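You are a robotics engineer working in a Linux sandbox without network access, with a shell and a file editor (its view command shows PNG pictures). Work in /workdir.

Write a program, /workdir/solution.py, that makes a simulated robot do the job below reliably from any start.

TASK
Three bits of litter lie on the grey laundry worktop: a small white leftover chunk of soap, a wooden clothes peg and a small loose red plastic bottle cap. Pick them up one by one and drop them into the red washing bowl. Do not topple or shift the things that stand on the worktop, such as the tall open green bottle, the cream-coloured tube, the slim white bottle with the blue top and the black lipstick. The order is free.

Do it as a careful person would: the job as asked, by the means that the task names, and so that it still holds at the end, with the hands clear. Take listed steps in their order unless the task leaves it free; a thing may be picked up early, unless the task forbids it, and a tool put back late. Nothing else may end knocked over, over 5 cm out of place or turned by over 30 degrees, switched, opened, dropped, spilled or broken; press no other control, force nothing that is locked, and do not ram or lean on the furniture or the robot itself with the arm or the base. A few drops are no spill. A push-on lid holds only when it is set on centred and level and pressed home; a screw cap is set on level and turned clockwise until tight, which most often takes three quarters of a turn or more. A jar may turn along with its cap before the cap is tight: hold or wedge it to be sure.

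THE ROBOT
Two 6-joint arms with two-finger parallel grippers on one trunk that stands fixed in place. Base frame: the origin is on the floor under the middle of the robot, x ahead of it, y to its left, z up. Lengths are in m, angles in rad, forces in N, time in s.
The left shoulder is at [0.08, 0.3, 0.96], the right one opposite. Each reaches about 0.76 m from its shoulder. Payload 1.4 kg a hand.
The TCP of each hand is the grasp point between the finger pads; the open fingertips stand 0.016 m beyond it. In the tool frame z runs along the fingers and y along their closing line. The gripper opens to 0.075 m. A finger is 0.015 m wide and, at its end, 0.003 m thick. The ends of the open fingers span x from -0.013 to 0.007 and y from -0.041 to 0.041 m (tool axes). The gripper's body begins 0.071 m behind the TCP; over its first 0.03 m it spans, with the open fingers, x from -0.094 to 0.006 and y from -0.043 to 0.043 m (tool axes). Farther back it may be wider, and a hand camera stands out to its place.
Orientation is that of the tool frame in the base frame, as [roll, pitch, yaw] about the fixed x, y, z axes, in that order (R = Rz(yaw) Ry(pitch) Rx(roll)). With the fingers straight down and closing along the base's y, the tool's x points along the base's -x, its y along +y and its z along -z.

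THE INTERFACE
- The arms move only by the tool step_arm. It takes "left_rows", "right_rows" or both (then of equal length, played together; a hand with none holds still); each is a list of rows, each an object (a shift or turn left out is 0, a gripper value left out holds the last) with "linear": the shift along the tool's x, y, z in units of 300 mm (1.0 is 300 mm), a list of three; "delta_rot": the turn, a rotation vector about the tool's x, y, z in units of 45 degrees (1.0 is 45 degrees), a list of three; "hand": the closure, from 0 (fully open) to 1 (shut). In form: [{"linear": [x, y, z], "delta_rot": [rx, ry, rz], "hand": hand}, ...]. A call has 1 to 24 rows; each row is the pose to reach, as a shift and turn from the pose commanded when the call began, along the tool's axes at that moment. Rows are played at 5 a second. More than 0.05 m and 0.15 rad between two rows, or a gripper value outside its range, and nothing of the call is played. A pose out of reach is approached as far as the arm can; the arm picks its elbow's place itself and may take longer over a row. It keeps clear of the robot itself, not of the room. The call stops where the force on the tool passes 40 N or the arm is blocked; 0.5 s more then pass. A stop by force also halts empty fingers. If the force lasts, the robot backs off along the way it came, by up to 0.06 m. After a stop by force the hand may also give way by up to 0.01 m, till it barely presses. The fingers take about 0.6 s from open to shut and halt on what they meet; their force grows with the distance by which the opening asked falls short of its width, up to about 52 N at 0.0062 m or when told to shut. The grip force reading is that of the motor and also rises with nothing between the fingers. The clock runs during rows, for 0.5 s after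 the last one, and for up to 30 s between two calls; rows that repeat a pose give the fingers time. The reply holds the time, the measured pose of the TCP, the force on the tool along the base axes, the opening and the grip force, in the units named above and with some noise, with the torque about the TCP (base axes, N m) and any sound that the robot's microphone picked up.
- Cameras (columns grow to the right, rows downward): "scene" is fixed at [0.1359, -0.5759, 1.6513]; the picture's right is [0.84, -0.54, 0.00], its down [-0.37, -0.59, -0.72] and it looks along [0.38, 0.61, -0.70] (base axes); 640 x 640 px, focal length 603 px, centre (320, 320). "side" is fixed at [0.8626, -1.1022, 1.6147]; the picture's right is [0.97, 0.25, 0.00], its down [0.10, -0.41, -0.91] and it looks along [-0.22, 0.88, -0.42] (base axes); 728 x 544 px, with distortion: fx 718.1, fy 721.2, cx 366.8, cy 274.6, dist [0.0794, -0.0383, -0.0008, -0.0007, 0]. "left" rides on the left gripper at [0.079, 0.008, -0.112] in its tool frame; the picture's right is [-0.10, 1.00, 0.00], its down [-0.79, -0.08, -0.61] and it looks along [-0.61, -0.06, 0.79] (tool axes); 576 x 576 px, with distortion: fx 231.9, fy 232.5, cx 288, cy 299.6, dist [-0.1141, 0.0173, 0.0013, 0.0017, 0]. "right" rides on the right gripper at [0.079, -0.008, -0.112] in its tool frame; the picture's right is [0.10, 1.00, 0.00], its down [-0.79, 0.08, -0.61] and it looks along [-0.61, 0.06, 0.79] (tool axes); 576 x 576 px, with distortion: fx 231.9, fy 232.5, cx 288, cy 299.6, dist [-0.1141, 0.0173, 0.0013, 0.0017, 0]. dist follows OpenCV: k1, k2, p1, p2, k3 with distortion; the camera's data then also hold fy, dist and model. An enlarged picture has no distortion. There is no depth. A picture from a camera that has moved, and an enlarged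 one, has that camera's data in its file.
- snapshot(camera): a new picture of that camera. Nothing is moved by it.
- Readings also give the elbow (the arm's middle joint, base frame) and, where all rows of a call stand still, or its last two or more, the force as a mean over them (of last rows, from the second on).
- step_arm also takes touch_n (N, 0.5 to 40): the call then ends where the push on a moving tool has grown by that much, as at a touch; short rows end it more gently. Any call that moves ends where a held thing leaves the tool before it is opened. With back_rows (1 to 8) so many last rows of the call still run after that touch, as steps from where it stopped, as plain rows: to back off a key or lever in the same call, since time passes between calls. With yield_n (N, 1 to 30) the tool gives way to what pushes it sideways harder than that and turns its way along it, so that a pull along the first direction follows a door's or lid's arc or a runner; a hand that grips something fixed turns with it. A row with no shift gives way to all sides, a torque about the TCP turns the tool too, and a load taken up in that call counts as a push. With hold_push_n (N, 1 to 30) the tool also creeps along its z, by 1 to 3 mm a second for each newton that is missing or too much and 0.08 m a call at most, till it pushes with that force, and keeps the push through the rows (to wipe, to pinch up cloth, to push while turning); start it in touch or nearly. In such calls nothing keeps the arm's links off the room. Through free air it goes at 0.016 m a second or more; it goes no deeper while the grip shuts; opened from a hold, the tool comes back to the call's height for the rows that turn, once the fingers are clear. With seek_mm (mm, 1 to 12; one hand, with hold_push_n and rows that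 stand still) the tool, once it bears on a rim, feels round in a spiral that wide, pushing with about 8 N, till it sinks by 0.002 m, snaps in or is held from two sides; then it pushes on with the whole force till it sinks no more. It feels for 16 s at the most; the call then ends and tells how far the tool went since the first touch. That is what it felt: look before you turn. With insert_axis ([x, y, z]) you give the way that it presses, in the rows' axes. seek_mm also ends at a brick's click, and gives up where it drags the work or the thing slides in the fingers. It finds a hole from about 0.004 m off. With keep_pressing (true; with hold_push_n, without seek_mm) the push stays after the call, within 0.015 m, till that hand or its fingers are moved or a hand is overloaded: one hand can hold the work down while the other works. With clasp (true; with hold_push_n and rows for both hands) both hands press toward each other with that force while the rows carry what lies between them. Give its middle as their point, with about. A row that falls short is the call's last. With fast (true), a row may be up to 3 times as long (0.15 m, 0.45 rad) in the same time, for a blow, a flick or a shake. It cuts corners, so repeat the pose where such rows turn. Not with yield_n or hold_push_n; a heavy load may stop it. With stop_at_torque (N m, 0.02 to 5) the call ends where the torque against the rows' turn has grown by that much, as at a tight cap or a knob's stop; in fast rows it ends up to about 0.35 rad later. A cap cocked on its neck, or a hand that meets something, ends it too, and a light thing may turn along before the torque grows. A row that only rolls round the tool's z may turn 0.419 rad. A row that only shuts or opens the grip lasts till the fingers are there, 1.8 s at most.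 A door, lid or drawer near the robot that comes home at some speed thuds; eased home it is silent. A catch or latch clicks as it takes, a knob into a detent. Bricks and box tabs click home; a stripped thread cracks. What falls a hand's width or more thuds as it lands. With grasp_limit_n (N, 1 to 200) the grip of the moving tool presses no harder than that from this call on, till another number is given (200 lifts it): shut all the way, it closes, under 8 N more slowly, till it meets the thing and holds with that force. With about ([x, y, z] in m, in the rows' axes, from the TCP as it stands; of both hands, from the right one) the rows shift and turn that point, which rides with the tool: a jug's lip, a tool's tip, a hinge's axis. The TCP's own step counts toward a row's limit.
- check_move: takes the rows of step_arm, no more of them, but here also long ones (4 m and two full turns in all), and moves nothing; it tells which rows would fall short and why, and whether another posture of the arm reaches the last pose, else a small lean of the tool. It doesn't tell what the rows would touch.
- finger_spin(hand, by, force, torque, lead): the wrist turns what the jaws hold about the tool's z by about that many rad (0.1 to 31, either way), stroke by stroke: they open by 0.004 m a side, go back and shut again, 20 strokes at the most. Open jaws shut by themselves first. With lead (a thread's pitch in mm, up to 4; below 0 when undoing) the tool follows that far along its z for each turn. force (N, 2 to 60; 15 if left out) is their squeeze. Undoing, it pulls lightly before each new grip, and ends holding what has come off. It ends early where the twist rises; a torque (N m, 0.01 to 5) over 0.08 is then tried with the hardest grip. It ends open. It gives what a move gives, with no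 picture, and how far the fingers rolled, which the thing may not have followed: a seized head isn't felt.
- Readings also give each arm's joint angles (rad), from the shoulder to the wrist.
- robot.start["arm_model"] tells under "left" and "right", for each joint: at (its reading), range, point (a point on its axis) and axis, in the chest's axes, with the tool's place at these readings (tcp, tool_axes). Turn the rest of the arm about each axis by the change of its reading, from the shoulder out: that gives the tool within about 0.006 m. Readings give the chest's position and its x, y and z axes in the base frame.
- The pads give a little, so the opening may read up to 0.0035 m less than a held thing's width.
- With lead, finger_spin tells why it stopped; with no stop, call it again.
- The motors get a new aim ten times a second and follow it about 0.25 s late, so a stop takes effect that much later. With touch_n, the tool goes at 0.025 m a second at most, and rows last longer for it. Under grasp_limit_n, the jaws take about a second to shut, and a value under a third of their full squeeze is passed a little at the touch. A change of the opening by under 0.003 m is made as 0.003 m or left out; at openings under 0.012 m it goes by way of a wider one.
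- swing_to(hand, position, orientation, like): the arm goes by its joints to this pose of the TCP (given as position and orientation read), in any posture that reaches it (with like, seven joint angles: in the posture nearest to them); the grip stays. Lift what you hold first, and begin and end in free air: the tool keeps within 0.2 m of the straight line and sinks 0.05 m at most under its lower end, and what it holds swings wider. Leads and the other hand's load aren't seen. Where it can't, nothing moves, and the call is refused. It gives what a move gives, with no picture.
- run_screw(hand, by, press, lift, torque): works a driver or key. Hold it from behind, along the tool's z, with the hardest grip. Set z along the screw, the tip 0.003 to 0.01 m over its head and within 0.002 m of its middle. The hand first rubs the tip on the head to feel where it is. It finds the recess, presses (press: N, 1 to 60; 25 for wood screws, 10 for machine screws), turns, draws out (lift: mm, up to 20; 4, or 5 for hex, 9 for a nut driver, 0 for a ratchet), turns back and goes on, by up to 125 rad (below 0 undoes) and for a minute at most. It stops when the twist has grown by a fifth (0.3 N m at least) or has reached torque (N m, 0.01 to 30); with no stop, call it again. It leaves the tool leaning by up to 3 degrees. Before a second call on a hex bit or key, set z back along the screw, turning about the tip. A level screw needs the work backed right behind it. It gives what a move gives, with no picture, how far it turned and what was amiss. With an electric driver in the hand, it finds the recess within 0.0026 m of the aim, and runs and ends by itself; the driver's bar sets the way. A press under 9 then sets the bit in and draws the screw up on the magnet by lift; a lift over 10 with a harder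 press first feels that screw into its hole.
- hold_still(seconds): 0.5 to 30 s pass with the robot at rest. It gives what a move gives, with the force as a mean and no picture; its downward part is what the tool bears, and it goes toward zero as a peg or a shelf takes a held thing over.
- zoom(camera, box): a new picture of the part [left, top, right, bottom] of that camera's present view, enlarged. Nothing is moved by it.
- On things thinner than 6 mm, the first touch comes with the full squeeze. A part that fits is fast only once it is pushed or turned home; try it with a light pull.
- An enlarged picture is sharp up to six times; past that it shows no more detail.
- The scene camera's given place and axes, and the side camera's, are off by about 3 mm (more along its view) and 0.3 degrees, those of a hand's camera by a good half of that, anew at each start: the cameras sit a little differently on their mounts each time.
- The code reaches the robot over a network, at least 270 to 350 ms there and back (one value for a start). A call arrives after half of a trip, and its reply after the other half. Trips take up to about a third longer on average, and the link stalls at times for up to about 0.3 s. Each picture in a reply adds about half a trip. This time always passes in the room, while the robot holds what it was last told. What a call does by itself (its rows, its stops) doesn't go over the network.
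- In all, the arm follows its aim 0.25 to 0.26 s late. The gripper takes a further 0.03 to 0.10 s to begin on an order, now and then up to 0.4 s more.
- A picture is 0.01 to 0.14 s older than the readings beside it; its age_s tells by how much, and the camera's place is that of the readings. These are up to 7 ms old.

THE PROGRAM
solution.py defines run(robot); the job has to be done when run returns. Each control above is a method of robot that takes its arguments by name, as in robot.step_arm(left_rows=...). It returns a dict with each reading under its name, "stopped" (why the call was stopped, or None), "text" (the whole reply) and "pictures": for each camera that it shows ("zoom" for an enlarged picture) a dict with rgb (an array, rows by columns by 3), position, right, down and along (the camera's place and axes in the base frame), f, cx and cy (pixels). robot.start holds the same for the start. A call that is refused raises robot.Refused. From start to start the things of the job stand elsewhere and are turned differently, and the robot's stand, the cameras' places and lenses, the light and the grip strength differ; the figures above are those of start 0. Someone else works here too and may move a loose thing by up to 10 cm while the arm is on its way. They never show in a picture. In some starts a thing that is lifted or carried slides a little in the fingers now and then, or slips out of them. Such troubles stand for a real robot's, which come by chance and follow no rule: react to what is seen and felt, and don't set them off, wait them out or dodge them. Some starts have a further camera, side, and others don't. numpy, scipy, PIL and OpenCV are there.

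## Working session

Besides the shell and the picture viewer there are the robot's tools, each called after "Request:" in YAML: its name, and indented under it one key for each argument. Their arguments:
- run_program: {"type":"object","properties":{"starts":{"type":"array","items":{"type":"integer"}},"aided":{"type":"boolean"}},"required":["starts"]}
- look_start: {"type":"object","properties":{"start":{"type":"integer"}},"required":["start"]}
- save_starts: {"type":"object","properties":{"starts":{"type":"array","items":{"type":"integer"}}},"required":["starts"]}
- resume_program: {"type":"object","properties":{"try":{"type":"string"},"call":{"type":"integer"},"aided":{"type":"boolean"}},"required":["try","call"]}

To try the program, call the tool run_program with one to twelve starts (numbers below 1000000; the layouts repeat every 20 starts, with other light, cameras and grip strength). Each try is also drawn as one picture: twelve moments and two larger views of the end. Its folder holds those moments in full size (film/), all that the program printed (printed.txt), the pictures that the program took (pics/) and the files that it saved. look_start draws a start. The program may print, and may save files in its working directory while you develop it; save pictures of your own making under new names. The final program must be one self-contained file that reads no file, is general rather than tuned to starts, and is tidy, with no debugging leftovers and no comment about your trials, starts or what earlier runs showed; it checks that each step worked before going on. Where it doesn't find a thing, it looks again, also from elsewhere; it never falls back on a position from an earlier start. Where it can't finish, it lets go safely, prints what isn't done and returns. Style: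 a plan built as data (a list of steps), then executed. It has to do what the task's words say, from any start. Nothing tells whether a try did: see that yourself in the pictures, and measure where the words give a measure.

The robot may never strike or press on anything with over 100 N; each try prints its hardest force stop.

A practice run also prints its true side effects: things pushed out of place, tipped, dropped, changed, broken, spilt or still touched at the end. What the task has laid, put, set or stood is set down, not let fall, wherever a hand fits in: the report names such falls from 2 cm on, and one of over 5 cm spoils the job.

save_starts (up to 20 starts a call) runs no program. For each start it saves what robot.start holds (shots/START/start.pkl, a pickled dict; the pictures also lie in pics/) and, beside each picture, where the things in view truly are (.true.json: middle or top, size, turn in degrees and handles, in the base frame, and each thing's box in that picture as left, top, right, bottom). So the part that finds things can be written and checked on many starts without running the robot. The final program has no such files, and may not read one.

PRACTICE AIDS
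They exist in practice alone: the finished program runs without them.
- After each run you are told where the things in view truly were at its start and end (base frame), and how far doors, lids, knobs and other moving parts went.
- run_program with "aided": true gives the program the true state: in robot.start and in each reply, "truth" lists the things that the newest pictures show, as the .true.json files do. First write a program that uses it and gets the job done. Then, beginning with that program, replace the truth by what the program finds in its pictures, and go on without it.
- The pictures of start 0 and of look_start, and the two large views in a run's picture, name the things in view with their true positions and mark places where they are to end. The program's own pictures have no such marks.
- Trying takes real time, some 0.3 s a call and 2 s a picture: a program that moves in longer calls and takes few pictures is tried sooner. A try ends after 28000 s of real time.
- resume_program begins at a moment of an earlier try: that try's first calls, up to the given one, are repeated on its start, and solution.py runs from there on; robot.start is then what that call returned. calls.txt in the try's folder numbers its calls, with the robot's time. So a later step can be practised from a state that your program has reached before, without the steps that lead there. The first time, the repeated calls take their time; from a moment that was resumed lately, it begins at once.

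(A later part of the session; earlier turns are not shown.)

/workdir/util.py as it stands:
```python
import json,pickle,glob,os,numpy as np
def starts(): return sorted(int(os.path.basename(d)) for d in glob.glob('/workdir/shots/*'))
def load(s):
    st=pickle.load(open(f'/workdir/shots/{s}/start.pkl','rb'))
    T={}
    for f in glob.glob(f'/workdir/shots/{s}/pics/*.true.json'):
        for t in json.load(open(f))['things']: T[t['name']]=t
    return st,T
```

```bash
cd /workdir; cat src/70_plan.py
```

```text
# --------------------------------------------------------------------------- choosing poses and paths

Grasp = namedtuple("Grasp", "cost arm tcp axes opening")
HOVER = 0.085  # how far back along the fingers an approach begins
LIFT = 0.045
OUT_OF_REACH = 100  # the cost of a pick by an arm that does not reach the bowl


def box_distance(a, b):
    """The signed distance from a corner's inside, given the distances from its two faces."""
    return np.hypot(np.maximum(a, 0), np.maximum(b, 0)) + np.minimum(np.maximum(a, b), 0)


def distances(name, place, points):
    """How far points are from a thing. The bowl counts as solid, so nothing can hook into it."""
    kind = KINDS[name]
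    dx, dy, z = points[..., 0] - place.xy[0], points[..., 1] - place.xy[1], points[..., 2] - TOP
    if name == "bowl":
        beside = 0.93 * (np.hypot(dx, dy) - np.interp(z, [0, kind.height], [BOWL_FOOT, kind.width / 2]))
    elif kind.length == kind.width:
        beside = np.hypot(dx, dy) - kind.width / 2
    else:
        along = np.abs(dx * np.cos(place.yaw) + dy * np.sin(place.yaw)) - kind.length / 2
        across = np.abs(dy * np.cos(place.yaw) - dx * np.sin(place.yaw)) - kind.width / 2
        beside = box_distance(along, across)
    return box_distance(beside, z - kind.height)


class Room:
    """What is known of the worktop, for telling how much room an arm has."""

    def __init__(self, edge, things, without=None):
        self.edge = edge
        self.things = {name: place for name, place in things.items() if name != without}

    def spare(self, centres, radii, on_worktop=False):
        """The least room that a set of balls has beyond the safety margins; below 0 is too near."""
        over = box_distance(self.edge - 0.015 - centres[..., 0], centres[..., 2] - TOP) - radii
        spare = 2 * (over[..., FINGERS:].min(-1) - 0.004) if on_worktop else over.min(-1) - 0.004
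        for name, place in self.things.items():
            margin = 0.002 if name in LITTER else 0.006 if name == "bowl" else 0.01
            spare = np.minimum(spare, (distances(name, place, centres) - radii).min(-1) - margin)
        return spare

    def around(self, arm, joints, gap, load=None, on_worktop=False):
        """The spare room of an arm at these joint angles; load holds the balls of what it carries."""
        spare = self.spare(*body_balls(arm.base, joints, gap), on_worktop)
        if load is not None:
            spare = np.minimum(spare, self.spare(carried(load, *forward(arm.base, joints)), load[:, 3]))
        return spare


def load_balls(name, place, tcp, axes):
    """Balls that cover a thing held from this pose, in the tool frame; the first is at its middle."""
    kind = KINDS[name]
    radius = 0.6 * kind.height + 0.002
    x, y = max(kind.length / 2 - 0.8 * radius, 0), max(kind.width / 2 - 0.8 * radius, 0)
    points = np.array([(i * x, j * y, kind.height / 2) for i in (0, -1, 1) for j in (0, -1, 1)])
    return np.column_stack([(placed(points, place.xy, place.yaw) - tcp) @ axes, np.full(len(points), radius)])


def carried(load, tcp, axes):
    """Where a load's balls are with the hand at this pose."""
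    return tcp[..., None, :] + load[:, :3] @ np.swapaxes(axes, -1, -2)


def crowding(spare):
    """The cost of having little room."""
    return 6 * np.exp(-np.clip(spare, -0.03, 1) / 0.008)


def straining(arm, joints, beyond=np.inf):
    """The cost of a stretched arm and of joints near their ends; past an end, beyond is added."""
    slack = arm.slack(joints)
    cost = np.exp(-np.maximum(slack, 0) / 0.08).sum(-1) + (np.maximum(0.5 - slack[..., 2], 0) / 0.3) ** 2
    return np.where(slack.min(-1) < 0, cost + beyond, cost)


def combinations(*ranges):
    return [values.ravel() for values in np.meshgrid(*ranges)]


def grasp_pose(name, place, heading, lean, bank, slide, opening):
    """The pose with the fingertips just over the worktop and the thing between the pads."""
    kind = KINDS[name]
    axes = tool_axes(heading, lean, bank)
    sink = np.max(-axes[..., 2, :] @ FINGERTIP.T, axis=-1) + np.abs(axes[..., 2, 1]) * (opening / 2 + 0.002)
    height = sink + 0.1 * (kind.height - 0.01)
    contact = axes[..., 2] * ((0.55 * kind.height - height) / axes[..., 2, 2])[..., None]
    tcp = -contact - slide[..., None] * swing_axes(heading)[0] + [*place.xy, 0]
    tcp[..., 2] = TOP + height
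    return tcp, axes


def find_grasp(arm, room, name, place, like=None):
    """The arm's best way to take a thing, or None; with like, one turned about as these axes are."""
    kind = KINDS[name]
    quarters = np.arange(0, 4, 1 / 9) if kind.round else np.arange(0, 4, 1 if kind.length < 0.065 else 2)
    skews = [0] if kind.round else np.arange(-30, 31, 5) if kind.width < 0.02 else np.arange(-15, 16, 5)
    quarter, skew, lean, bank, slide = combinations(
        quarters, np.radians(skews), np.radians(np.arange(-16, 57, 4)), np.radians(np.arange(-15, 16, 3)),
        [0] if kind.round else [0, 0.006, 0.012, 0.018])
    endwise = (quarter % 2 == 1) & (not kind.round)
    width, depth = np.where(endwise, kind.length, kind.width), np.where(endwise, kind.width, kind.length)
    span = width / np.cos(skew) + 0.025 * np.abs(np.tan(skew))
    opening = np.minimum(span + 0.026, FULL_GAP)
    tcp, axes = grasp_pose(name, place, place.yaw + quarter * np.pi / 2 + skew, lean, bank, slide, opening)
    cost = ((skew / 0.17) ** 2 + (bank / 0.09) ** 2 + ((lean - 0.35) / 0.45) ** 2 + 1.5 * endwise
            + (slide / depth / 0.2) ** 2 + 1.5 * straining(arm, arm.solve(tcp, axes))
            + 0.7 * straining(arm, arm.solve(tcp - HOVER * axes[..., 2], axes)))
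    if like is not None:
        cost += np.minimum((3 - np.sum(axes * like, axis=(1, 2))) / 0.2 ** 2, 3)
    usable = np.flatnonzero(np.isfinite(cost) & (opening - span > 0.009) & (slide < 0.31 * depth))
    usable = usable[np.argsort(cost[usable])]
    usable = np.concatenate([usable[:600], usable[600::1 + len(usable) // 2500]])
    spare = np.full(len(cost), -1.0)
    for gap in np.unique(opening[usable]):
        part = usable[opening[usable] == gap]
        spare[part] = np.min([room.around(arm, arm.solve(tcp[part] - back * HOVER * axes[part, :, 2], axes[part]), gap,
                                          on_worktop=True) + 0.005 * back for back in (0, 0.3, 0.65, 1)], axis=0)
    cost = np.where(spare > 0, cost + crowding(spare), np.inf)
    best = cost.argmin()
    return Grasp(cost[best], arm, tcp[best], axes[best], opening[best]) if np.isfinite(cost[best]) else None


def find_lift(arm, room):
    """The path up from the worktop: as straight up as the arm's reach and the things around allow."""
    tcp, axes = arm.pose
    across = swing_axes(arm.joints[0])[1]
    options = []
    for back, lean in zip(*combinations([0, 0.3, 0.6, 1], [0, 0.06, 0.12, 0.18])):
        way = LIFT * ((1 - back) * UP + back * axes[:, 2] / axes[2, 2])
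        path = arm.line(tcp + way, turned(axes, -lean * across))
        overhang = ramp(tcp[0] + way[0] - room.edge, 0.05, 0.0)
        cost = crowding(room.around(arm, path[2:], arm.gap, on_worktop=True).min()) + straining(arm, path[-1], 10)
        options.append((cost + (0.3 + 3 * overhang) * back + (lean / 0.2) ** 2, path))
    return min(options, key=lambda option: option[0])[1]


def find_drop(arm, room, load, opening):
    """The cost and the joint angles of the best pose for letting a load fall into the bowl, or None."""
    bowl = room.things["bowl"].xy
    bearing = np.arctan2(*(bowl - arm.base[:2])[::-1])
    short, aside, height, lean, turn = combinations(
        [0.0, 0.015, 0.03, 0.04, 0.05, 0.06, 0.07], [-0.025, 0, 0.025], np.arange(0.1, 0.17, 0.005),
        np.radians(np.arange(32, 97, 4)), [-0.3, 0, 0.3])
    out, across = swing_axes(bearing)
    axes = tool_axes(bearing + turn, lean)
    tcp = [*bowl, TOP] - np.outer(short, out) + np.outer(aside, across) + np.outer(height, UP) - axes @ load[0, :3]
    joints = arm.solve(tcp, axes)
    spread = np.linalg.norm(carried(load, tcp, axes)[..., :2] - bowl, axis=-1).max(-1)
    cost = ((np.hypot(short, aside) / 0.04) ** 2 + ((height - 0.08) / 0.05) ** 2 + (turn / 0.4) ** 2
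            + (lean / 1.5) ** 2 + straining(arm, joints))
    usable = np.flatnonzero(np.isfinite(cost) & (np.hypot(short, aside) <= 0.0701) & (spread < 0.102))
    spare = room.around(arm, joints[usable], opening, load)
    cost = np.where(spare > 0, cost[usable] + crowding(spare), np.inf)
    return (cost.min(), joints[usable[cost.argmin()]]) if np.isfinite(cost).any() else None


def find_pick(arm, room, name, place):
    """The cost of taking a thing and dropping it with this arm, and the grasp; None if it can't be taken."""
    grasp = find_grasp(arm, room, name, place)
    if grasp is None:
        return None
    drop = find_drop(arm, room, load_balls(name, place, grasp.tcp, grasp.axes), grasp.opening)
    return grasp.cost + (0.7 * drop[0] if drop else OUT_OF_REACH), grasp


def find_spot(grasp, taker, room, name, place):
    """The pose for setting a thing down where the other arm can take it on to the bowl, or None."""
    arm = grasp.arm
    x, y, turn = combinations(room.edge + np.array([0.035, 0.05, 0.07, 0.09]), np.arange(-0.1, 0.101, 0.025),
                              np.radians(np.arange(-60, 61, 10)))
    spots = np.column_stack([x, y, np.full_like(x, TOP)])
    turns = Rotation.from_rotvec(np.outer(turn, UP))
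    tcp, axes = spots + turns.apply(grasp.tcp - [*place.xy, TOP]), turns.as_matrix() @ grasp.axes
    joints = arm.solve(tcp, axes)
    spare = np.min([distances(*thing, spots) - KINDS[name].length for thing in room.things.items()]
                   + [room.around(arm, joints, grasp.opening, on_worktop=True)], axis=0)
    cost = np.where(spare > 0, straining(arm, joints) + crowding(spare), np.inf)
    cost += 40 * np.linalg.norm(spots - taker.base, axis=-1) + 2 * ramp(x - room.edge, 0.06, 0.03)
    best = np.argsort(cost)[:min(np.isfinite(cost).sum(), 16)]
    picks = [find_pick(taker, room, name, Place(spots[i, :2], place.yaw + turn[i], 1.0)) for i in best]
    options = [(cost[i] + pick[0], i) for i, pick in zip(best, picks) if pick and pick[0] < OUT_OF_REACH]
    return (tcp[min(options)[1]], axes[min(options)[1]]) if options else None


def find_route(arm, room, goal, gap, load=None):
    """A smooth path of joint angles to the goal and whether it has room to spare.

    Bends are tried at random and the best are kept and varied. A load is kept over the worktop.
    """
    start = arm.joints
    shares = np.linspace(0, 1, 31)
    straight = start + np.outer(shares, goal - start)
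    waves = np.sin(np.pi * np.outer(shares, [1, 2, 3]))
    ends = room.around(arm, straight[[0, -1]], gap, load) - 0.002
    least = np.minimum(np.minimum(ends[0] + 0.1 * shares, ends[1] + 0.1 * shares[::-1]), 0)
    front = min(room.edge + 0.06, *forward(arm.base, straight[[0, -1]])[0][:, 0])

    def judge(bends):
        paths = np.clip(straight + waves @ bends, np.minimum(JOINT_LOW, start), np.maximum(JOINT_HIGH, start))
        spare = room.around(arm, paths, gap, load)
        tcps, _ = forward(arm.base, paths)
        cost = (np.linalg.norm(np.diff(paths, axis=1), axis=-1).sum(-1)
                + 4 * np.linalg.norm(np.diff(tcps, axis=1), axis=-1).sum(-1)
                + (crowding(spare - 0.012) + 0.5 * straining(arm, paths, 10)).mean(-1)
                + 20 * np.maximum(least - spare, 0).max(-1) + 30 * np.maximum(0.86 - tcps[..., 2], 0).max(-1))
        if load is not None:
            cost += 60 * np.maximum(front - tcps[..., 0], 0).max(-1)
        clear = np.all(spare >= least, axis=-1)
        return paths, cost + 5 * ~clear, clear

    rng = np.random.default_rng(0)
    best, scatter = np.zeros((1, 3, 6)), np.ones((3, 6)) * [[0.25], [0.12], [0.06]]
    for _ in range(9):
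        bends = np.concatenate([best, best.mean(0)[None], best.mean(0) + scatter * rng.normal(size=(90, 3, 6))])
        paths, cost, clear = judge(bends)
        order = np.argsort(cost)
        best = bends[order[:10]]
        scatter = 0.5 * scatter + 0.4 * best.std(0)
    return paths[order[0]], clear[order[0]]
```

```bash
cd /workdir; cat src/80_job.py; cat dev_tail.py
```

```text
# --------------------------------------------------------------------------- the job

GRIP_FORCE = 20.0
EMPTY_GAP = 0.004
ATTEMPTS = 6
# Joint angles of the left arm; the right arm's are their mirror images.
PARKED = (1.0, 0.04, 1.68, 1.42, 0.0, 0.0)
LOOKOUTS = ((-0.27, 0.2, 0.85, 1.4, 0.07, -0.1), (-0.35, 0.3, 0.9, 0.8, 0.0, 1.8), (0.1, 0.2, 0.85, 1.4, -0.1, 0.1))
PEEK = (-0.1, 0.54, 0.72, 0.7, 0.0, 1.8)  # into the bowl; the swing counts from its bearing


def posture(arm, joints):
    return np.multiply(joints, 1 if arm.side == "left" else [-1, 1, 1, 1, -1, -1])


class Job:
    """What the robot knows, and the actions of the plan. An action raises Setback if it did not work."""

    def __init__(self, robot):
        self.robot = robot
        self.arms = [Arm(robot, side) for side in BASES]
        self.fixed_cameras = [name for name in ("scene", "side") if name in robot.start["pictures"]]
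        self.edge = find_edge(View(robot.start["pictures"]["scene"]))
        self.side_pose = None  # the side camera's, once matched to the scene camera
        self.references = []  # the fixed cameras' views of the worktop, to match the hands' pictures to
        self.things = {}  # their places
        self.binned = set()  # the litter that has been seen in the bowl
        self.sought = set()  # the standing things that have been looked for from every lookout
        self.parked = set()
        self.calibrated = set()
        self.grasp = self.load = None

    # ---- looking

    def chart(self, view, carrier=None):
        """The view as a chart, less what the arms hide."""
        centres, radii = [], []
        for arm in self.arms:
            balls, sizes = body_balls(arm.base, arm.joints, arm.gap)
            count = FINGERS + len(PALM_BALLS) if arm is carrier else len(sizes)
            centres.extend(balls[:count])
            radii.extend(sizes[:count] + (0.001 if arm is carrier else 0.018))
        return Chart(view, self.edge, (centres, radii))

    def fixed_views(self):
        views = [View(self.robot.snapshot(camera=name)["pictures"][name]) for name in self.fixed_cameras]
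        for view in views[1:]:
            if self.side_pose:
                view.position, view.axes = self.side_pose
            elif register(view, views[0], self.edge, (0.008, 0.006)):
                self.side_pose = view.position, view.axes
        return views

    def hand_chart(self, arm):
        """What the hand's camera sees. The arm learns from it where it is, and looks again if surprised."""
        for _ in range(3):
            view, believed = arm.view(), arm.pose[0]
            known = arm in self.calibrated
            doubt = (0.03, 0.007) if known else (0.06, 0.012)
            if any(register(view, reference, self.edge, doubt) for reference in self.references):
                arm.learn(view)
                self.calibrated.add(arm)
            if not known or np.linalg.norm(arm.pose[0] - believed) < 0.008:
                break
        return self.chart(view, arm)

    def take_stock(self, charts):
        """Find the things anew. What stands about and isn't seen just now is still steered clear of."""
        standing = {name: place for name, place in self.things.items() if name not in (*LITTER, "bowl")}
        self.things = {**standing, **find_things(charts, self.edge, set(KINDS) - self.binned)}

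    def glance(self, arm, held=None):
        """See whether anything has been moved; returns the hand's chart."""
        charts = [self.hand_chart(arm)] + [self.chart(view) for view in self.fixed_views()]
        self.things.update(find_things(charts, self.edge, set(self.things) - {held}, near=self.things))
        return charts[0]

    def sight(self, name, chart):
        """Measure a bit of litter in a chart of the hand that is about to take it."""
        chart.hidden = chart.unseen.copy()
        place = fit(KINDS[name], [chart], self.things[name].xy)
        if place.score < 0.8 * KINDS[name].sure:
            raise Setback(f"the {name} is not where it was")
        self.things[name] = place

    def peek(self, arm, name):
        """Look down into the bowl; True if this bit of litter lies in it."""
        bowl = self.things["bowl"]
        goal = posture(arm, PEEK)
        goal[0] += np.arctan2(*(bowl.xy - arm.base[:2])[::-1])
        self.travel(arm, goal, FULL_GAP)
        chart = self.hand_chart(arm)
        bowl = fit(KINDS["bowl"], [chart], bowl.xy)
        if bowl.score > KINDS["bowl"].sure and area_in_bowl(chart, bowl, LITTER[name]) > 1.5e-4:
            self.binned.add(name)
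            print(f"The {name} is in the bowl.")
        return name in self.binned

    # ---- moving

    def room(self, without=None):
        return Room(self.edge, self.things, without)

    def travel(self, arm, goal, opening):
        path, clear = find_route(arm, self.room(), goal, max(opening, arm.gap))
        if not clear:
            raise Setback("there is no free way for the arm")
        self.parked.discard(arm)
        arm.follow(path, opening=opening)

    def park(self, arm):
        """Take the arm out of the way: first back from the worktop's front, if it hangs below that."""
        if arm not in self.parked:
            tcp, axes = arm.pose
            if tcp[2] < TOP and 0.27 < tcp[0] < self.edge:
                arm.shift(np.array([0.27, tcp[1], tcp[2] + 0.01]), axes, speed=0.12)
            arm.follow(find_route(arm, self.room(), posture(arm, PARKED), arm.gap)[0], speed=0.17)
            self.parked.add(arm)

    def haul(self, name, goal):
        """Carry the held thing until the arm has these joint angles."""
        arm = self.grasp.arm
        path, clear = find_route(arm, self.room(name), goal, arm.gap, self.load)
        if not clear:
            raise Setback(f"there is no free way for the {name}")
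        arm.follow(path, speed=0.1)
        self.check_hold(name)

    def check_hold(self, name):
        if self.grasp.arm.gap < EMPTY_GAP:
            raise Setback(f"the {name} has slipped out of the fingers")

    def set_down(self, name, tcp, axes):
        """Lower the held thing onto the worktop, with the hand at this pose."""
        arm = self.grasp.arm
        self.haul(name, arm.solve(tcp - 0.6 * HOVER * axes[:, 2], axes))
        self.hand_chart(arm)
        arm.shift(tcp, axes, speed=0.04)
        arm.settle(tcp, axes, [0.006, 0.006, 0.002])
        self.load = None

    def let_go(self, name):
        """Set down what is still held, open the fingers and draw them back along themselves."""
        arm = self.grasp.arm
        if self.load is not None and arm.gap >= EMPTY_GAP:
            self.set_down(name, self.grasp.tcp, self.grasp.axes)
        if arm not in self.parked:
            arm.set_fingers(max(self.grasp.opening, arm.gap))
            tcp, axes = arm.pose
            missing = HOVER - (tcp[2] - TOP - 0.016) / max(-axes[2, 2], 0.3)
            if missing > 0.01 and tcp[0] > self.edge - 0.04:
                arm.follow(arm.line(tcp - missing * axes[:, 2], axes), speed=0.06)
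        self.grasp = self.load = None
        self.things.pop(name, None)

    def withdraw(self, name):
        """Let go and park both arms. If a move is stopped, it is planned anew from there."""
        for _ in range(3):
            try:
                if self.grasp:
                    self.let_go(name)
                for arm in self.arms:
                    self.park(arm)
                return True
            except Setback as setback:
                print(f"Setback while drawing back: {setback}")
        return False

    # ---- the plan's actions

    def locate(self, name):
        """Find this bit of litter, the bowl and what stands about, if need be from several places."""
        for arm in self.arms:
            self.park(arm)
        self.references = self.fixed_views()
        self.edge = find_edge(self.references[0])
        charts = [self.chart(view) for view in self.references]
        self.take_stock(charts)
        for lookout in LOOKOUTS:
            wanted = {name, "bowl"} | (STANDING - self.sought)
            if wanted <= set(self.things) and self.calibrated == set(self.arms):
                return
            for arm in self.arms:
                self.travel(arm, posture(arm, lookout), FULL_GAP)
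                chart = self.hand_chart(arm)
                charts += [chart] * (arm in self.calibrated)
                self.park(arm)
            self.take_stock(charts)
        self.sought = STANDING
        if "bowl" not in self.things:
            raise Setback("the bowl is not to be seen")
        if name not in self.things:
            for arm in self.arms:
                if self.peek(arm, name):
                    return
                self.park(arm)
            raise Setback(f"the {name} is not to be seen")

    def choose(self, name):
        """Choose the arm and its grasp; an arm that also reaches the bowl goes first."""
        picks = [find_pick(arm, self.room(name), name, self.things[name]) for arm in self.arms
                 if arm in self.calibrated]
        if not any(picks):
            raise Setback(f"neither hand has room to take the {name}")
        self.grasp = min(filter(None, picks), key=lambda pick: pick[0])[1]

    def approach(self, name):
        """Bring the fingers over the thing, following it if it has been moved."""
        for _ in range(4):
            _, arm, tcp, axes, opening = self.grasp
            self.travel(arm, arm.solve(tcp - HOVER * axes[:, 2], axes), opening)
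            self.sight(name, self.glance(arm))
            grasp = find_grasp(arm, self.room(name), name, self.things[name], like=axes)
            if grasp is None:
                raise Setback(f"the {arm.side} hand has no room to take the {name}")
            self.grasp = grasp
            if np.linalg.norm(grasp.tcp - tcp) < 0.02 and np.linalg.norm(turn_between(axes, grasp.axes)) < 0.2:
                return
        raise Setback(f"the {name} does not lie still")

    def descend(self, name):
        """Lower the open fingers around the thing, with a last look halfway."""
        _, arm, tcp, axes, opening = self.grasp
        arm.shift(tcp - 0.55 * HOVER * axes[:, 2], axes, opening=opening)
        before = self.things[name]
        self.sight(name, self.hand_chart(arm))
        moved = self.things[name].xy - before.xy
        if np.linalg.norm(moved) > 0.012 or abs(np.sin(self.things[name].yaw - before.yaw)) > 0.25:
            raise Setback(f"the {name} has been moved")
        tcp = tcp + [*moved, 0]
        self.grasp = self.grasp._replace(tcp=tcp)
        arm.settle(tcp - 0.5 * HOVER * axes[:, 2], axes, [0.003, 0.003, 0.008], tries=2)
        arm.shift(tcp, axes, speed=0.04)
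        if np.linalg.norm(arm.settle(tcp, axes, [0.003, 0.003, 0.0012])) > 0.008:
            raise Setback(f"the fingers did not get down around the {name}")

    def grip(self, name):
        arm = self.grasp.arm
        arm.set_fingers(0.0, grasp_limit_n=GRIP_FORCE)
        if not EMPTY_GAP < arm.gap < self.grasp.opening - 0.005:
            raise Setback(f"the fingers shut to {1000 * arm.gap:.0f} mm, so they have not got the {name}")
        self.load = load_balls(name, self.things[name], *arm.pose)

    def lift(self, name):
        arm = self.grasp.arm
        arm.follow(find_lift(arm, self.room(name)), speed=0.06)
        self.check_hold(name)

    def carry(self, name):
        """Bring the thing over the bowl, and see that the bowl is still there."""
        arm = self.grasp.arm
        self.glance(arm, held=name)
        for _ in range(3):
            bowl = self.things["bowl"].xy
            drop = find_drop(arm, self.room(name), self.load, self.grasp.opening)
            if drop is None:
                self.hand_over(name)
                raise Setback(f"the {arm.side} hand does not reach the bowl")
            self.haul(name, drop[1])
            self.glance(arm, held=name)
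            if np.linalg.norm(self.things["bowl"].xy - bowl) < 0.015:
                return
        raise Setback("the bowl does not stand still")

    def hand_over(self, name):
        """Set the held thing down within the other arm's reach, if there is such a spot."""
        taker = next(arm for arm in self.arms if arm is not self.grasp.arm)
        spot = find_spot(self.grasp, taker, self.room(name), name, self.things[name])
        if spot:
            self.set_down(name, *spot)

    def release(self, name):
        arm = self.grasp.arm
        if np.linalg.norm(carried(self.load, *arm.pose)[0, :2] - self.things["bowl"].xy) > 0.085:
            raise Setback(f"the {name} is not over the bowl")
        self.load = None
        del self.things[name]
        arm.set_fingers(self.grasp.opening)
        if arm.gap < self.grasp.opening - 0.008:
            raise Setback("the fingers did not open")

    def confirm(self, name):
        arm, self.grasp = self.grasp.arm, None
        if not self.peek(arm, name):
            raise Setback(f"the {name} does not show in the bowl")


Step = namedtuple("Step", "action thing attempt")
ACTIONS = (Job.locate, Job.choose, Job.approach, Job.descend, Job.grip, Job.lift, Job.carry, Job.release, Job.confirm)


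def steps_for(thing, attempt=1):
    return [Step(action, thing, attempt) for action in ACTIONS]


def run(robot):
    job = Job(robot)
    plan = [step for thing in LITTER for step in steps_for(thing)]
    while plan:
        action, thing, attempt = plan.pop(0)
        if thing in job.binned:
            continue
        try:
            action(job, thing)
        except Setback as setback:
            print(f"Setback with the {thing}: {setback}")
            if not job.withdraw(thing):
                break
            plan = [step for step in plan if step.thing != thing]
            if attempt < ATTEMPTS:
                plan += steps_for(thing, attempt + 1)
    job.withdraw(thing)
    for thing in LITTER:
        if thing not in job.binned:
            print(f"Not done: the {thing} has not been seen in the bowl.")


# ======== development wrapper
import pickle as _pk, traceback as _tb
_core_run = run
_D = []
_T = [0, 0]
def _p(*a): _D.append('[%d] ' % _T[1] + ' '.join(str(x) for x in a))
def _strip(r):
    r = dict(r)
    if 'pictures' in r: r['pictures'] = {k: {a: b for a, b in v.items() if a != 'rgb'} for k, v in r['pictures'].items()}
    return r
_SHORT = {'washing bowl': 'bowl', 'toilet cleaner bottle': 'gree', 'scrubbing brush': 'brus', 'conditioner bottle': 'slim', 'hand cream tube': 'tube', 'lipstick': 'lips', 'lid': 'cap', 'clothes peg': 'peg', 'bar of soap': 'soap', 'water jug': 'jug'}
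_last = {}
def _truth(r):
    for t in r.get('truth') or []:
        n = _SHORT.get(t['name'])
        if n:
            p = np.array(t['centre'])
            if n not in _last or np.linalg.norm(p - _last[n]) > 0.0025:
                _p('      TRUTH', n, _r(p, n=0), t.get('yaw'), t.get('tilt'), '' if n not in _last else 'moved %.0f' % (1000 * np.linalg.norm(p - _last[n]))); _last[n] = p
class _Rec:
    def __init__(s, robot):
        s.r = robot; s.start = robot.start; s.Refused = robot.Refused; s.log = [('start', {}, _strip(robot.start))]; _truth(robot.start)
    def __getattr__(s, n):
        def call(**k):
            out = getattr(s.r, n)(**k); s.log.append((n, k, _strip(out))); _T[1] += 1
            _truth(out)
            if n == 'step_arm':
                _T[0] = out['time_s']
                x = [l for l in out['text'].split('\n') if 'reach' in l or 'sound' in l or 'hear' in l or 'thud' in l]
                if out['stopped'] or x: _p('   !!', out['time_s'], out['stopped'], x)
            return out
        return call
def _r(v, k=1000, n=1): return np.round(np.asarray(v) * k, n).tolist()
_reg = register
def register(view, ref, edge, doubt):
    p, R = view.position, view.axes; ok = _reg(view, ref, edge, doubt)
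    _p('   reg', ok, 'h', _r(p[2] - TOP, n=0), 'd', _r(view.position - p), _r(turn_between(R, view.axes), 57.3)); return ok
_ft = find_things
def find_things(charts, edge, names, near=None):
    f = _ft(charts, edge, names, near)
    _p('   see%s%d e%.3f' % ('~' if near else '', len(charts), edge), ' '.join('%s(%.0f,%.0f,%.0f|%.2f)' % (n[:4], *(1000 * p.xy), np.degrees(p.yaw) % 180, p.score) for n, p in f.items())); return f
_sight = Job.sight
def _s(self, name, chart):
    chart.hidden = chart.unseen.copy(); p = fit(KINDS[name], [chart], self.things[name].xy)
    _p('   sight', name, _r(p.xy), _r(p.yaw, 57.3, 0), round(float(p.score), 2)); return _sight(self, name, chart)
Job.sight = _s
_settle = Arm.settle
def _st(arm, tcp, axes, tol, tries=3):
    m0 = tcp - arm.pose[0]; m = _settle(arm, tcp, axes, tol, tries); _p('   settle', _r(m0), '->', _r(m), 'rot', _r(turn_between(axes, arm.pose[1]), 57.3), 'lead', _r(arm.aim[0] - arm.reading[0])); return m
Arm.settle = _st
_area = area_in_bowl
def area_in_bowl(chart, bowl, colour):
    _p('   peek', _r(bowl.xy), round(float(bowl.score), 2), {c: round(float(1e4 * _area(chart, bowl, c)), 1) for c in LITTER.values()}); return _area(chart, bowl, colour)
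def _step(f):
    def g(job, name):
        try: f(job, name)
        except Setback as e: _p('SETBACK', e); raise
        finally:
            if job.grasp:
                a = job.grasp.arm; p, R = a.pose
                _p('%s %s t%.0f %s tcp %s lean %.0f gap %.1f' % (f.__name__, name, _T[0], a.side, _r(p, n=0), np.degrees(np.arccos(-R[2, 2])), 1000 * a.gap), 'elbow %.2f/%.2f' % (a.joints[2], a.solve(*a.reading)[2]), 'lead', _r(a.aim[0] - a.reading[0], n=0), 'load', '' if job.load is None else _r(carried(job.load, p, R)[0], n=0), 'cost %.1f' % job.grasp.cost if f.__name__ in ('choose', 'approach') else '')
    return g
ACTIONS = tuple(_step(f) for f in ACTIONS)
def run(robot):
    rec = _Rec(robot)
    try: _core_run(rec)
    except Exception: print(_tb.format_exc()); raise
    finally:
        rp = getattr(robot, 'replay', None); rp = rp if isinstance(rp, str) else None
        open(rp or 'debug.txt', 'w').write('\n'.join(_D) + '\n')
        if not rp: _pk.dump(rec.log, open('log.pkl', 'wb'))
```

```bash
cd /workdir; time python3 smoke.py 1 2>&1 | tail -30
```

```text
Setback with the cap: neither hand has room to take the cap
Setback with the peg: neither hand has room to take the peg
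Setback with the soap: neither hand has room to take the soap
Not done: the cap has not been seen in the bowl.
Not done: the peg has not been seen in the bowl.
Not done: the soap has not been seen in the bowl.
calls 52
real	0m30.062s
user	0m33.798s
sys	0m0.229s
```

Request:
run_program:
  starts: [1,4,8]
  aided: true

```text
start 1: the program ran to its end; ended at 220 s after 95 calls; force stops 0; side effects: none; picture: runs/011_start1/film.png
truly, at the start (base frame, m): bar of soap middle [0.578, -0.185, 0.918], turned -110.0 degrees; washing bowl middle [0.78, 0.068, 0.95], turned -180.0 degrees; clothes peg middle [0.552, -0.07, 0.915], turned 69.0 degrees; lid middle [0.62, 0.208, 0.924], turned 180.0 degrees; hand cream tube middle [0.786, -0.215, 0.997], turned 33.0 degrees; conditioner bottle middle [0.655, -0.166, 0.981], turned 5.0 degrees; lipstick middle [0.64, 0.368, 0.935], turned 180.0 degrees; tumble dryer program dial middle [0.574, 0.178, 0.776], turned to -0.0 degrees (shut 0.0, open 315.0); lipstick cap middle [0.64, 0.368, 0.96], turned 180.0 degrees; tumble dryer water tank middle [0.656, 0.361, 0.768], slid to 0.0 (shut 0.0, open 0.2); tumble dryer start button middle [0.582, -0.082, 0.76], slid to -0.0 (shut 0.0, open 0.002); washing machine start button middle [0.582, 0.524, 0.76], slid to -0.0 (shut 0.0, open 0.002); conditioner flip lid middle [0.655, -0.166, 1.057], turned to -0.0 degrees (shut 0.0, open 150.0); tumble dryer power button middle [0.582, 0.023, 0.76], slid to -0.0 (shut 0.0, open 0.002); scrubbing brush middle [0.608, 0.603, 0.952], turned -90.0 degrees; washing machine power button middle [0.582, 0.629, 0.76], slid to -0.0 (shut 0.0, open 0.002)
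truly, at the end (base frame, m): bar of soap middle [0.757, 0.031, 0.922], turned -57.0 degrees; washing bowl middle [0.78, 0.068, 0.95], turned -180.0 degrees; clothes peg middle [0.804, 0.052, 0.919], turned 167.0 degrees; lid middle [0.733, 0.106, 0.932], turned -87.0 degrees; hand cream tube middle [0.786, -0.215, 0.997], turned 33.0 degrees; conditioner bottle middle [0.655, -0.166, 0.981], turned 5.0 degrees; lipstick middle [0.64, 0.368, 0.935], turned 180.0 degrees
truly, parts that move: tumble dryer program dial turns from 0 (shut) to 315 (open) degrees: -0 at the start, -0 to -0 on the way, -0 at the end; tumble dryer water tank slides from 0 (shut) to 200 (open) mm: 0 at the start, 0 to 0 on the way, 0 at the end; tumble dryer start button slides from 0 (shut) to 2 (open) mm: -0 at the start, -0 to -0 on the way, -0 at the end; washing machine start button slides from 0 (shut) to 2 (open) mm: -0 at the start, -0 to -0 on the way, -0 at the end; conditioner flip lid turns from 0 (shut) to 150 (open) degrees: -0 at the start, -0 to -0 on the way, -0 at the end; tumble dryer power button slides from 0 (shut) to 2 (open) mm: -0 at the start, -0 to -0 on the way, -0 at the end; washing machine power button slides from 0 (shut) to 2 (open) mm: -0 at the start, -0 to -0 on the way, -0 at the end; laundry liquid pump slides from 0 (shut) to 30 (open) mm: -0 at the start, -0 to -0 on the way, -0 at the end
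The cap is in the bowl.
The peg is in the bowl.
The soap is in the bowl.

start 4: the program ran to its end; ended at 212 s after 95 calls; force stops 0; side effects: none; picture: runs/011_start4/film.png
truly, at the start (base frame, m): bar of soap middle [0.533, -0.197, 0.918], turned -102.0 degrees; washing bowl middle [0.73, 0.09, 0.95], turned -180.0 degrees; clothes peg middle [0.533, 0.113, 0.915], turned -64.0 degrees; lid middle [0.57, 0.23, 0.924], turned 180.0 degrees; hand cream tube middle [0.604, -0.256, 0.997], turned -97.0 degrees; conditioner bottle middle [0.612, -0.182, 0.981], turned -145.0 degrees; lipstick middle [0.59, 0.39, 0.935], turned 180.0 degrees; tumble dryer program dial middle [0.524, 0.178, 0.776], turned to -0.0 degrees (shut 0.0, open 315.0); lipstick cap middle [0.59, 0.39, 0.96], turned 180.0 degrees; tumble dryer water tank middle [0.606, 0.361, 0.768], slid to 0.0 (shut 0.0, open 0.2); tumble dryer start button middle [0.532, -0.082, 0.76], slid to -0.0 (shut 0.0, open 0.002); washing machine start button middle [0.532, 0.524, 0.76], slid to -0.0 (shut 0.0, open 0.002); conditioner flip lid middle [0.612, -0.182, 1.057], turned to -0.0 degrees (shut 0.0, open 150.0); tumble dryer power button middle [0.532, 0.023, 0.76], slid to -0.0 (shut 0.0, open 0.002); scrubbing brush middle [0.558, 0.603, 0.952], turned -90.0 degrees; washing machine power button middle [0.532, 0.629, 0.76], slid to -0.0 (shut 0.0, open 0.002)
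truly, at the end (base frame, m): bar of soap middle [0.687, 0.076, 0.922], turned 26.0 degrees; washing bowl middle [0.729, 0.09, 0.95], turned 180.0 degrees; clothes peg middle [0.761, 0.103, 0.919], turned 17.0 degrees; lid middle [0.736, 0.152, 0.928], turned -174.0 degrees; hand cream tube middle [0.604, -0.256, 0.997], turned -97.0 degrees; conditioner bottle middle [0.612, -0.182, 0.981], turned -145.0 degrees; lipstick middle [0.59, 0.39, 0.935], turned 180.0 degrees; scrubbing brush middle [0.558, 0.603, 0.952], turned -90.0 degrees; lipstick cap middle [0.59, 0.39, 0.96], turned 180.0 degrees; kitchen scale tare button middle [0.532, 0.805, 0.929], slid to -0.0 (shut 0.0, open 0.002)
truly, parts that move: tumble dryer program dial turns from 0 (shut) to 315 (open) degrees: -0 at the start, -0 to -0 on the way, -0 at the end; tumble dryer water tank slides from 0 (shut) to 200 (open) mm: 0 at the start, 0 to 0 on the way, 0 at the end; tumble dryer start button slides from 0 (shut) to 2 (open) mm: -0 at the start, -0 to -0 on the way, -0 at the end; washing machine start button slides from 0 (shut) to 2 (open) mm: -0 at the start, -0 to -0 on the way, -0 at the end; conditioner flip lid turns from 0 (shut) to 150 (open) degrees: -0 at the start, -0 to -0 on the way, -0 at the end; tumble dryer power button slides from 0 (shut) to 2 (open) mm: -0 at the start, -0 to -0 on the way, -0 at the end; washing machine power button slides from 0 (shut) to 2 (open) mm: -0 at the start, -0 to -0 on the way, -0 at the end; laundry liquid pump slides from 0 (shut) to 30 (open) mm: -0 at the start, -0 to -0 on the way, -0 at the end
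The cap is in the bowl.
The peg is in the bowl.
The soap is in the bowl.

start 8: the program ran to its end; ended at 210 s after 89 calls; force stops 0; side effects: none; picture: runs/011_start8/film.png
truly, at the start (base frame, m): bar of soap middle [0.604, -0.172, 0.918], turned 3.0 degrees; washing bowl middle [0.73, 0.009, 0.95], turned -180.0 degrees; clothes peg middle [0.571, -0.033, 0.915], turned 50.0 degrees; lid middle [0.57, 0.149, 0.924], turned 180.0 degrees; hand cream tube middle [0.593, -0.256, 0.997], turned -157.0 degrees; conditioner bottle middle [0.72, -0.375, 0.981], turned -177.0 degrees; lipstick middle [0.59, 0.309, 0.935], turned 180.0 degrees; tumble dryer start button middle [0.532, -0.232, 0.76], slid to -0.0 (shut 0.0, open 0.002); lipstick cap middle [0.59, 0.309, 0.96], turned 180.0 degrees; scrubbing brush middle [0.558, 0.453, 0.952], turned -90.0 degrees; tumble dryer power button middle [0.532, -0.127, 0.76], slid to -0.0 (shut 0.0, open 0.002); tumble dryer water tank middle [0.606, 0.211, 0.768], slid to 0.0 (shut 0.0, open 0.2); washing machine power button middle [0.532, 0.479, 0.76], slid to -0.0 (shut 0.0, open 0.002); tumble dryer program dial middle [0.524, 0.028, 0.776], turned to -0.0 degrees (shut 0.0, open 315.0); conditioner flip lid middle [0.72, -0.375, 1.057], turned to -0.0 degrees (shut 0.0, open 150.0); washing machine program dial middle [0.524, 0.634, 0.776], turned to -0.0 degrees (shut 0.0, open 315.0)
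truly, at the end (base frame, m): bar of soap middle [0.731, 0.021, 0.922], turned -6.0 degrees; washing bowl middle [0.729, 0.009, 0.95], turned -180.0 degrees; clothes peg middle [0.736, -0.038, 0.919], turned 63.0 degrees; lid middle [0.708, 0.066, 0.932], turned -62.0 degrees; hand cream tube middle [0.593, -0.256, 0.997], turned -157.0 degrees; conditioner bottle middle [0.72, -0.375, 0.981], turned -177.0 degrees; lipstick middle [0.59, 0.309, 0.935], turned 180.0 degrees; scrubbing brush middle [0.558, 0.453, 0.952], turned -90.0 degrees; kitchen scale tare button middle [0.532, 0.655, 0.929], slid to -0.0 (shut 0.0, open 0.002); lipstick cap middle [0.59, 0.309, 0.96], turned 180.0 degrees
truly, parts that move: tumble dryer start button slides from 0 (shut) to 2 (open) mm: -0 at the start, -0 to -0 on the way, -0 at the end; tumble dryer power button slides from 0 (shut) to 2 (open) mm: -0 at the start, -0 to -0 on the way, -0 at the end; tumble dryer water tank slides from 0 (shut) to 200 (open) mm: 0 at the start, 0 to 0 on the way, 0 at the end; washing machine power button slides from 0 (shut) to 2 (open) mm: -0 at the start, -0 to -0 on the way, -0 at the end; tumble dryer program dial turns from 0 (shut) to 315 (open) degrees: -0 at the start, -0 to -0 on the way, -0 at the end; conditioner flip lid turns from 0 (shut) to 150 (open) degrees: -0 at the start, -0 to -0 on the way, -0 at the end; washing machine program dial turns from 0 (shut) to 315 (open) degrees: -0 at the start, -0 to -0 on the way, -0 at the end; kitchen scale tare button slides from 0 (shut) to 2 (open) mm: -0 at the start, -0 to -0 on the way, -0 at the end
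The cap is in the bowl.
The peg is in the bowl.
The soap is in the bowl.
```

```bash
cd /workdir; cat runs/011_start1/debug.txt | cut -c1-230
```

```text
[0]       TRUTH soap [578.0, -185.0, 918.0] -110.0 0 
[0]       TRUTH bowl [780.0, 68.0, 950.0] -180.0 0 
[0]       TRUTH peg [552.0, -70.0, 915.0] 69.0 0 
[0]       TRUTH cap [620.0, 208.0, 924.0] 180.0 0 
[0]       TRUTH tube [786.0, -215.0, 997.0] 33.0 0 
[0]       TRUTH slim [655.0, -166.0, 981.0] 5.0 0 
[0]       TRUTH lips [640.0, 368.0, 935.0] 180.0 0 
[0]       TRUTH brus [608.0, 603.0, 952.0] -90.0 0 
[6]    reg True h 540.0 d [1.4, -5.9, -1.3] [-0.1, -0.2, -0.0]
[6]    see2 e0.516 gree(848,358,0|0.45) bowl(780,66,0|0.83) slim(656,-167,0|0.63) tube(787,-217,28|0.61) lips(641,364,0|0.71) cap(621,205,0|0.80) peg(555,-70,69|0.50) soap(580,-184,74|0.73)
[7]       TRUTH gree [855.0, 340.0, 1041.0] -96.0 0 
[8]    reg True h 258.0 d [-4.6, -0.5, -0.0] [-0.8, -4.8, -2.1]
[11]    reg True h 257.0 d [4.9, -5.3, -0.5] [-2.0, 4.8, -0.7]
[12]    see4 e0.516 gree(850,352,0|0.45) bowl(780,66,0|0.84) slim(656,-168,0|0.64) tube(787,-217,29|0.59) lips(642,364,0|0.73) cap(621,205,0|0.83) peg(553,-74,69|0.60) soap(581,-185,74|0.77)
[12] choose cap t38 left tcp [190.0, 499.0, 949.0] lean 1 gap 75.0 elbow 1.67/1.62 lead [-2.0, 0.0, -3.0] load  cost 0.6
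[14]    reg True h 122.0 d [1.1, 3.4, -1.5] [0.0, 0.0, 0.1]
[16]    see~3 e0.516 gree(853,335,0|0.47) bowl(778,68,0|0.81) slim(655,-168,0|0.53) tube(787,-217,28|0.61) lips(641,363,0|0.73) cap(621,204,0|0.81) peg(552,-75,68|0.59) soap(580,-185,74|0.71)
[16]    sight cap [621.0, 204.0] 0.0 0.75
[16] approach cap t46 left tcp [562.0, 219.0, 993.0] lean 39 gap 61.9 elbow 1.06/0.93 lead [4.0, -1.0, -1.0] load  cost 0.6
[18]    reg True h 91.0 d [-0.5, 0.6, 0.3] [0.0, 0.0, -0.0]
[18]    sight cap [621.0, 204.0] 0.0 0.76
[18]    settle [1.3, -1.7, -5.6] -> [1.3, -1.7, -5.6] rot [-0.1, -0.5, -0.1] lead [1.8, -1.7, -3.3]
[21]    settle [1.4, -0.5, 2.1] -> [-2.1, 0.7, -0.2] rot [0.0, -0.5, 0.1] lead [-1.2, -1.5, -2.6]
[21] descend cap t58 left tcp [620.0, 204.0, 929.0] lean 40 gap 61.9 elbow 0.92/0.74 lead [-1.0, -1.0, -3.0] load  
[22]       TRUTH cap [620.0, 205.0, 924.0] 180.0 0 moved 3
[22] grip cap t60 left tcp [621.0, 203.0, 929.0] lean 41 gap 34.9 elbow 0.92/0.74 lead [-1.0, -0.0, -3.0] load [621.0, 204.0, 924.0] 
[23]       TRUTH cap [609.0, 207.0, 962.0] 180.0 3 moved 40
[23] lift cap t63 left tcp [610.0, 205.0, 966.0] lean 43 gap 34.9 elbow 0.97/0.80 lead [-0.0, -0.0, 8.0] load [610.0, 206.0, 961.0] 
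[24]    reg True h 84.0 d [-0.3, -0.3, 0.7] [0.1, 0.1, -0.0]
[26]    see~3 e0.516 gree(848,357,0|0.45) bowl(778,68,0|0.81) slim(655,-168,0|0.50) tube(786,-216,29|0.62) lips(641,363,0|0.71) peg(553,-74,69|0.55) soap(579,-183,71|0.71)
[27]       TRUTH cap [730.0, 95.0, 1060.0] 175.0 46 moved 192
[27]       TRUTH jug [938.0, -85.0, 973.0] -90.0 0 
[28]       TRUTH cap [734.0, 86.0, 1050.0] 175.0 47 moved 14
[29]    reg False h 62.0 d [0.0, 0.0, 0.0] [0.0, 0.0, 0.0]
[29]    reg False h 62.0 d [0.0, 0.0, 0.0] [0.0, 0.0, 0.0]
[31]    see~3 e0.516 gree(848,358,0|0.45) bowl(777,64,0|0.76) slim(658,-170,0|0.57) tube(786,-216,29|0.60) lips(641,363,0|0.68) peg(555,-72,68|0.55) soap(581,-186,71|0.68)
[31] carry cap t73 left tcp [745.0, 81.0, 1045.0] lean 87 gap 34.9 elbow 0.73/0.62 lead [1.0, -4.0, -2.0] load [749.0, 81.0, 1042.0] 
[32]       TRUTH cap [720.0, 89.0, 932.0] -106.0 90 moved 119
[32]    !! 77.0 None ['heard: thud']
[32] release cap t77 left tcp [745.0, 81.0, 1046.0] lean 88 gap 61.7 elbow 0.74/0.62 lead [1.0, -4.0, -2.0] load  
[35]    reg True h 329.0 d [-9.0, -5.2, 9.7] [0.4, 0.0, -0.0]
[36]    reg True h 339.0 d [-0.5, -0.1, 0.2] [0.0, -0.0, 0.0]
[36]    peek [778.0, 65.0] 0.78 {'scarlet': 12.9, 'wood': 0.0, 'white': 0.0}
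[40]    see2 e0.516 gree(848,358,0|0.45) bowl(780,66,0|0.83) slim(656,-168,0|0.62) tube(786,-216,29|0.60) lips(641,364,0|0.71) peg(555,-70,69|0.51) soap(580,-184,74|0.73)
[40] choose peg t98 right tcp [186.0, -498.0, 946.0] lean 0 gap 75.0 elbow 1.68/1.74 lead [1.0, -0.0, 0.0] load  cost 0.8
[43]    reg True h 133.0 d [0.0, -0.7, 2.0] [-0.3, 0.2, 0.0]
[45]    see~3 e0.516 gree(848,358,0|0.45) bowl(780,67,0|0.84) slim(656,-167,0|0.62) tube(787,-217,28|0.61) lips(641,364,0|0.71) peg(558,-62,68|0.52) soap(579,-187,73|0.71)
[45]    sight peg [557.0, -65.0] 69.0 0.48
[45] approach peg t109 right tcp [526.0, -127.0, 999.0] lean 35 gap 39.9 elbow 0.72/0.87 lead [3.0, 4.0, -2.0] load  cost 0.8
[47]    reg True h 99.0 d [0.2, -0.8, -0.0] [-0.1, 0.0, 0.1]
[47]    sight peg [557.0, -65.0] 69.0 0.46
[47]    settle [0.5, 0.8, -3.2] -> [0.5, 0.8, -3.2] rot [0.1, 0.1, 1.2] lead [2.8, 1.7, -2.3]
[50]    settle [-2.9, -1.0, -5.8] -> [-1.9, -0.1, -1.1] rot [0.3, -0.4, -0.3] lead [-3.7, -1.1, -11.0]
[50] descend peg t121 right tcp [555.0, -72.0, 928.0] lean 36 gap 39.9 elbow 0.73/0.89 lead [-4.0, -1.0, -11.0] load  
[51] grip peg t124 right tcp [554.0, -71.0, 928.0] lean 36 gap 11.1 elbow 0.71/0.88 lead [-2.0, -2.0, -11.0] load [557.0, -65.0, 915.0] 
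[52]       TRUTH peg [552.0, -70.0, 947.0] 64.0 2 moved 32
[52] lift peg t126 right tcp [554.0, -72.0, 962.0] lean 38 gap 11.1 elbow 0.65/0.82 lead [0.0, 1.0, 11.0] load [557.0, -66.0, 950.0] 
[53]    reg True h 93.0 d [0.1, 0.8, -2.7] [-0.0, 0.1, 0.1]
[55]    see~3 e0.516 gree(848,358,0|0.45) bowl(780,67,0|0.83) slim(656,-173,0|0.54) tube(787,-217,29|0.61) lips(641,364,0|0.71) soap(578,-188,71|0.67)
[56]       TRUTH peg [705.0, 64.0, 1073.0] 44.0 53 moved 239
[57]       TRUTH peg [741.0, 57.0, 1032.0] 28.0 59 moved 55
[58]    reg False h 53.0 d [0.0, 0.0, 0.0] [0.0, 0.0, 0.0]
[58]    reg False h 53.0 d [0.0, 0.0, 0.0] [0.0, 0.0, 0.0]
[60]    see~3 e0.516 gree(848,358,0|0.45) bowl(778,65,0|0.80) tube(787,-218,29|0.66) lips(641,364,0|0.71)
[60] carry peg t138 right tcp [718.0, 40.0, 1053.0] lean 96 gap 11.1 elbow 0.63/0.63 lead [4.0, -2.0, -3.0] load [732.0, 47.0, 1053.0] 
[61]       TRUTH peg [802.0, 44.0, 919.0] 177.0 180 moved 129
[61]    !! 142.0 None ['heard: thud']
[61] release peg t142 right tcp [719.0, 40.0, 1053.0] lean 96 gap 40.1 elbow 0.63/0.63 lead [3.0, -2.0, -3.0] load  
[64]    reg True h 332.0 d [11.6, 3.5, -12.8] [-0.3, 0.1, 0.0]
[65]    reg True h 319.0 d [1.3, -0.0, -0.4] [-0.0, 0.1, 0.0]
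[65]    peek [778.0, 63.0] 0.76 {'scarlet': 14.4, 'wood': 11.1, 'white': 0.0}
[69]    see2 e0.516 gree(848,358,0|0.45) bowl(780,67,0|0.81) slim(656,-167,0|0.63) tube(787,-217,29|0.61) lips(641,364,0|0.71) soap(580,-184,74|0.72)
[69] choose soap t161 right tcp [189.0, -500.0, 946.0] lean 0 gap 75.0 elbow 1.67/1.70 lead [-1.0, 1.0, 0.0] load  cost 2.8
[71]    reg True h 105.0 d [-10.0, -3.7, 13.9] [0.3, -0.6, -0.0]
[72]    reg True h 118.0 d [-0.4, -0.3, 0.4] [0.1, -0.1, 0.0]
[74]    see~3 e0.516 gree(848,358,0|0.45) bowl(780,67,0|0.81) slim(656,-167,0|0.62) tube(786,-217,29|0.61) lips(641,364,0|0.71) soap(580,-186,71|0.74)
[74]    sight soap [580.0, -186.0] 71.0 0.68
[74] approach soap t169 right tcp [504.0, -171.0, 1003.0] lean 44 gap 75.0 elbow 1.28/1.36 lead [2.0, 1.0, 1.0] load  cost 3.1
[76]    reg True h 76.0 d [-0.9, 2.9, 0.1] [0.0, 0.3, 0.2]
[76]    sight soap [579.0, -186.0] 69.0 0.6
[77]    settle [4.7, -4.5, -2.9] -> [-0.2, -0.5, -0.9] rot [-0.2, -0.0, 0.3] lead [4.3, 0.1, -0.5]
[78]    settle [0.1, -0.4, -0.7] -> [0.1, -0.4, -0.7] rot [0.3, -0.0, 0.3] lead [4.4, -0.3, -1.2]
[78] descend soap t180 right tcp [572.0, -184.0, 928.0] lean 44 gap 75.0 elbow 1.23/1.34 lead [4.0, -0.0, -1.0] load  
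[79]       TRUTH soap [579.0, -182.0, 919.0] -109.0 0 moved 3
[79] grip soap t182 right tcp [573.0, -183.0, 929.0] lean 44 gap 63.0 elbow 1.22/1.33 lead [3.0, -1.0, -2.0] load [579.0, -186.0, 918.0] 
[80]       TRUTH soap [576.0, -182.0, 949.0] -109.0 2 moved 30
[80] lift soap t184 right tcp [571.0, -183.0, 960.0] lean 43 gap 63.0 elbow 1.09/1.20 lead [2.0, 0.0, 14.0] load [577.0, -186.0, 949.0] 
[81]    reg True h 79.0 d [-0.9, 0.8, -1.6] [0.0, 0.0, -0.0]
[83]    see~3 e0.516 gree(848,358,0|0.45) bowl(780,67,0|0.81) slim(656,-166,0|0.61) tube(786,-216,29|0.62) lips(641,364,0|0.71)
[84]       TRUTH soap [687.0, 34.0, 1069.0] -74.0 36 moved 271
[85]       TRUTH soap [742.0, 54.0, 1028.0] -67.0 46 moved 71
[86]    reg False h 50.0 d [0.0, 0.0, 0.0] [0.0, 0.0, 0.0]
[86]    reg False h 50.0 d [0.0, 0.0, 0.0] [0.0, 0.0, 0.0]
[88]    see~3 e0.516 gree(848,358,0|0.45) bowl(779,65,0|0.76) tube(787,-218,29|0.66) lips(641,364,0|0.71)
[88] carry soap t196 right tcp [721.0, 40.0, 1041.0] lean 91 gap 62.8 elbow 0.55/0.60 lead [3.0, -0.0, 1.0] load [732.0, 44.0, 1039.0] 
[89]       TRUTH soap [757.0, 31.0, 922.0] -57.0 0 moved 109
[89]       TRUTH peg [804.0, 52.0, 919.0] 167.0 180 moved 8
[89]       TRUTH cap [733.0, 106.0, 932.0] -87.0 89 moved 21
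[89] release soap t200 right tcp [722.0, 41.0, 1044.0] lean 92 gap 74.8 elbow 0.54/0.59 lead [2.0, -1.0, -2.0] load  
[92]    reg True h 334.0 d [10.3, 2.7, -12.1] [-0.3, 0.1, -0.0]
[93]    reg True h 322.0 d [0.3, 0.3, -0.0] [-0.1, 0.0, 0.0]
[93]    peek [778.0, 63.0] 0.72 {'scarlet': 20.1, 'wood': 11.1, 'white': 21.3}
```

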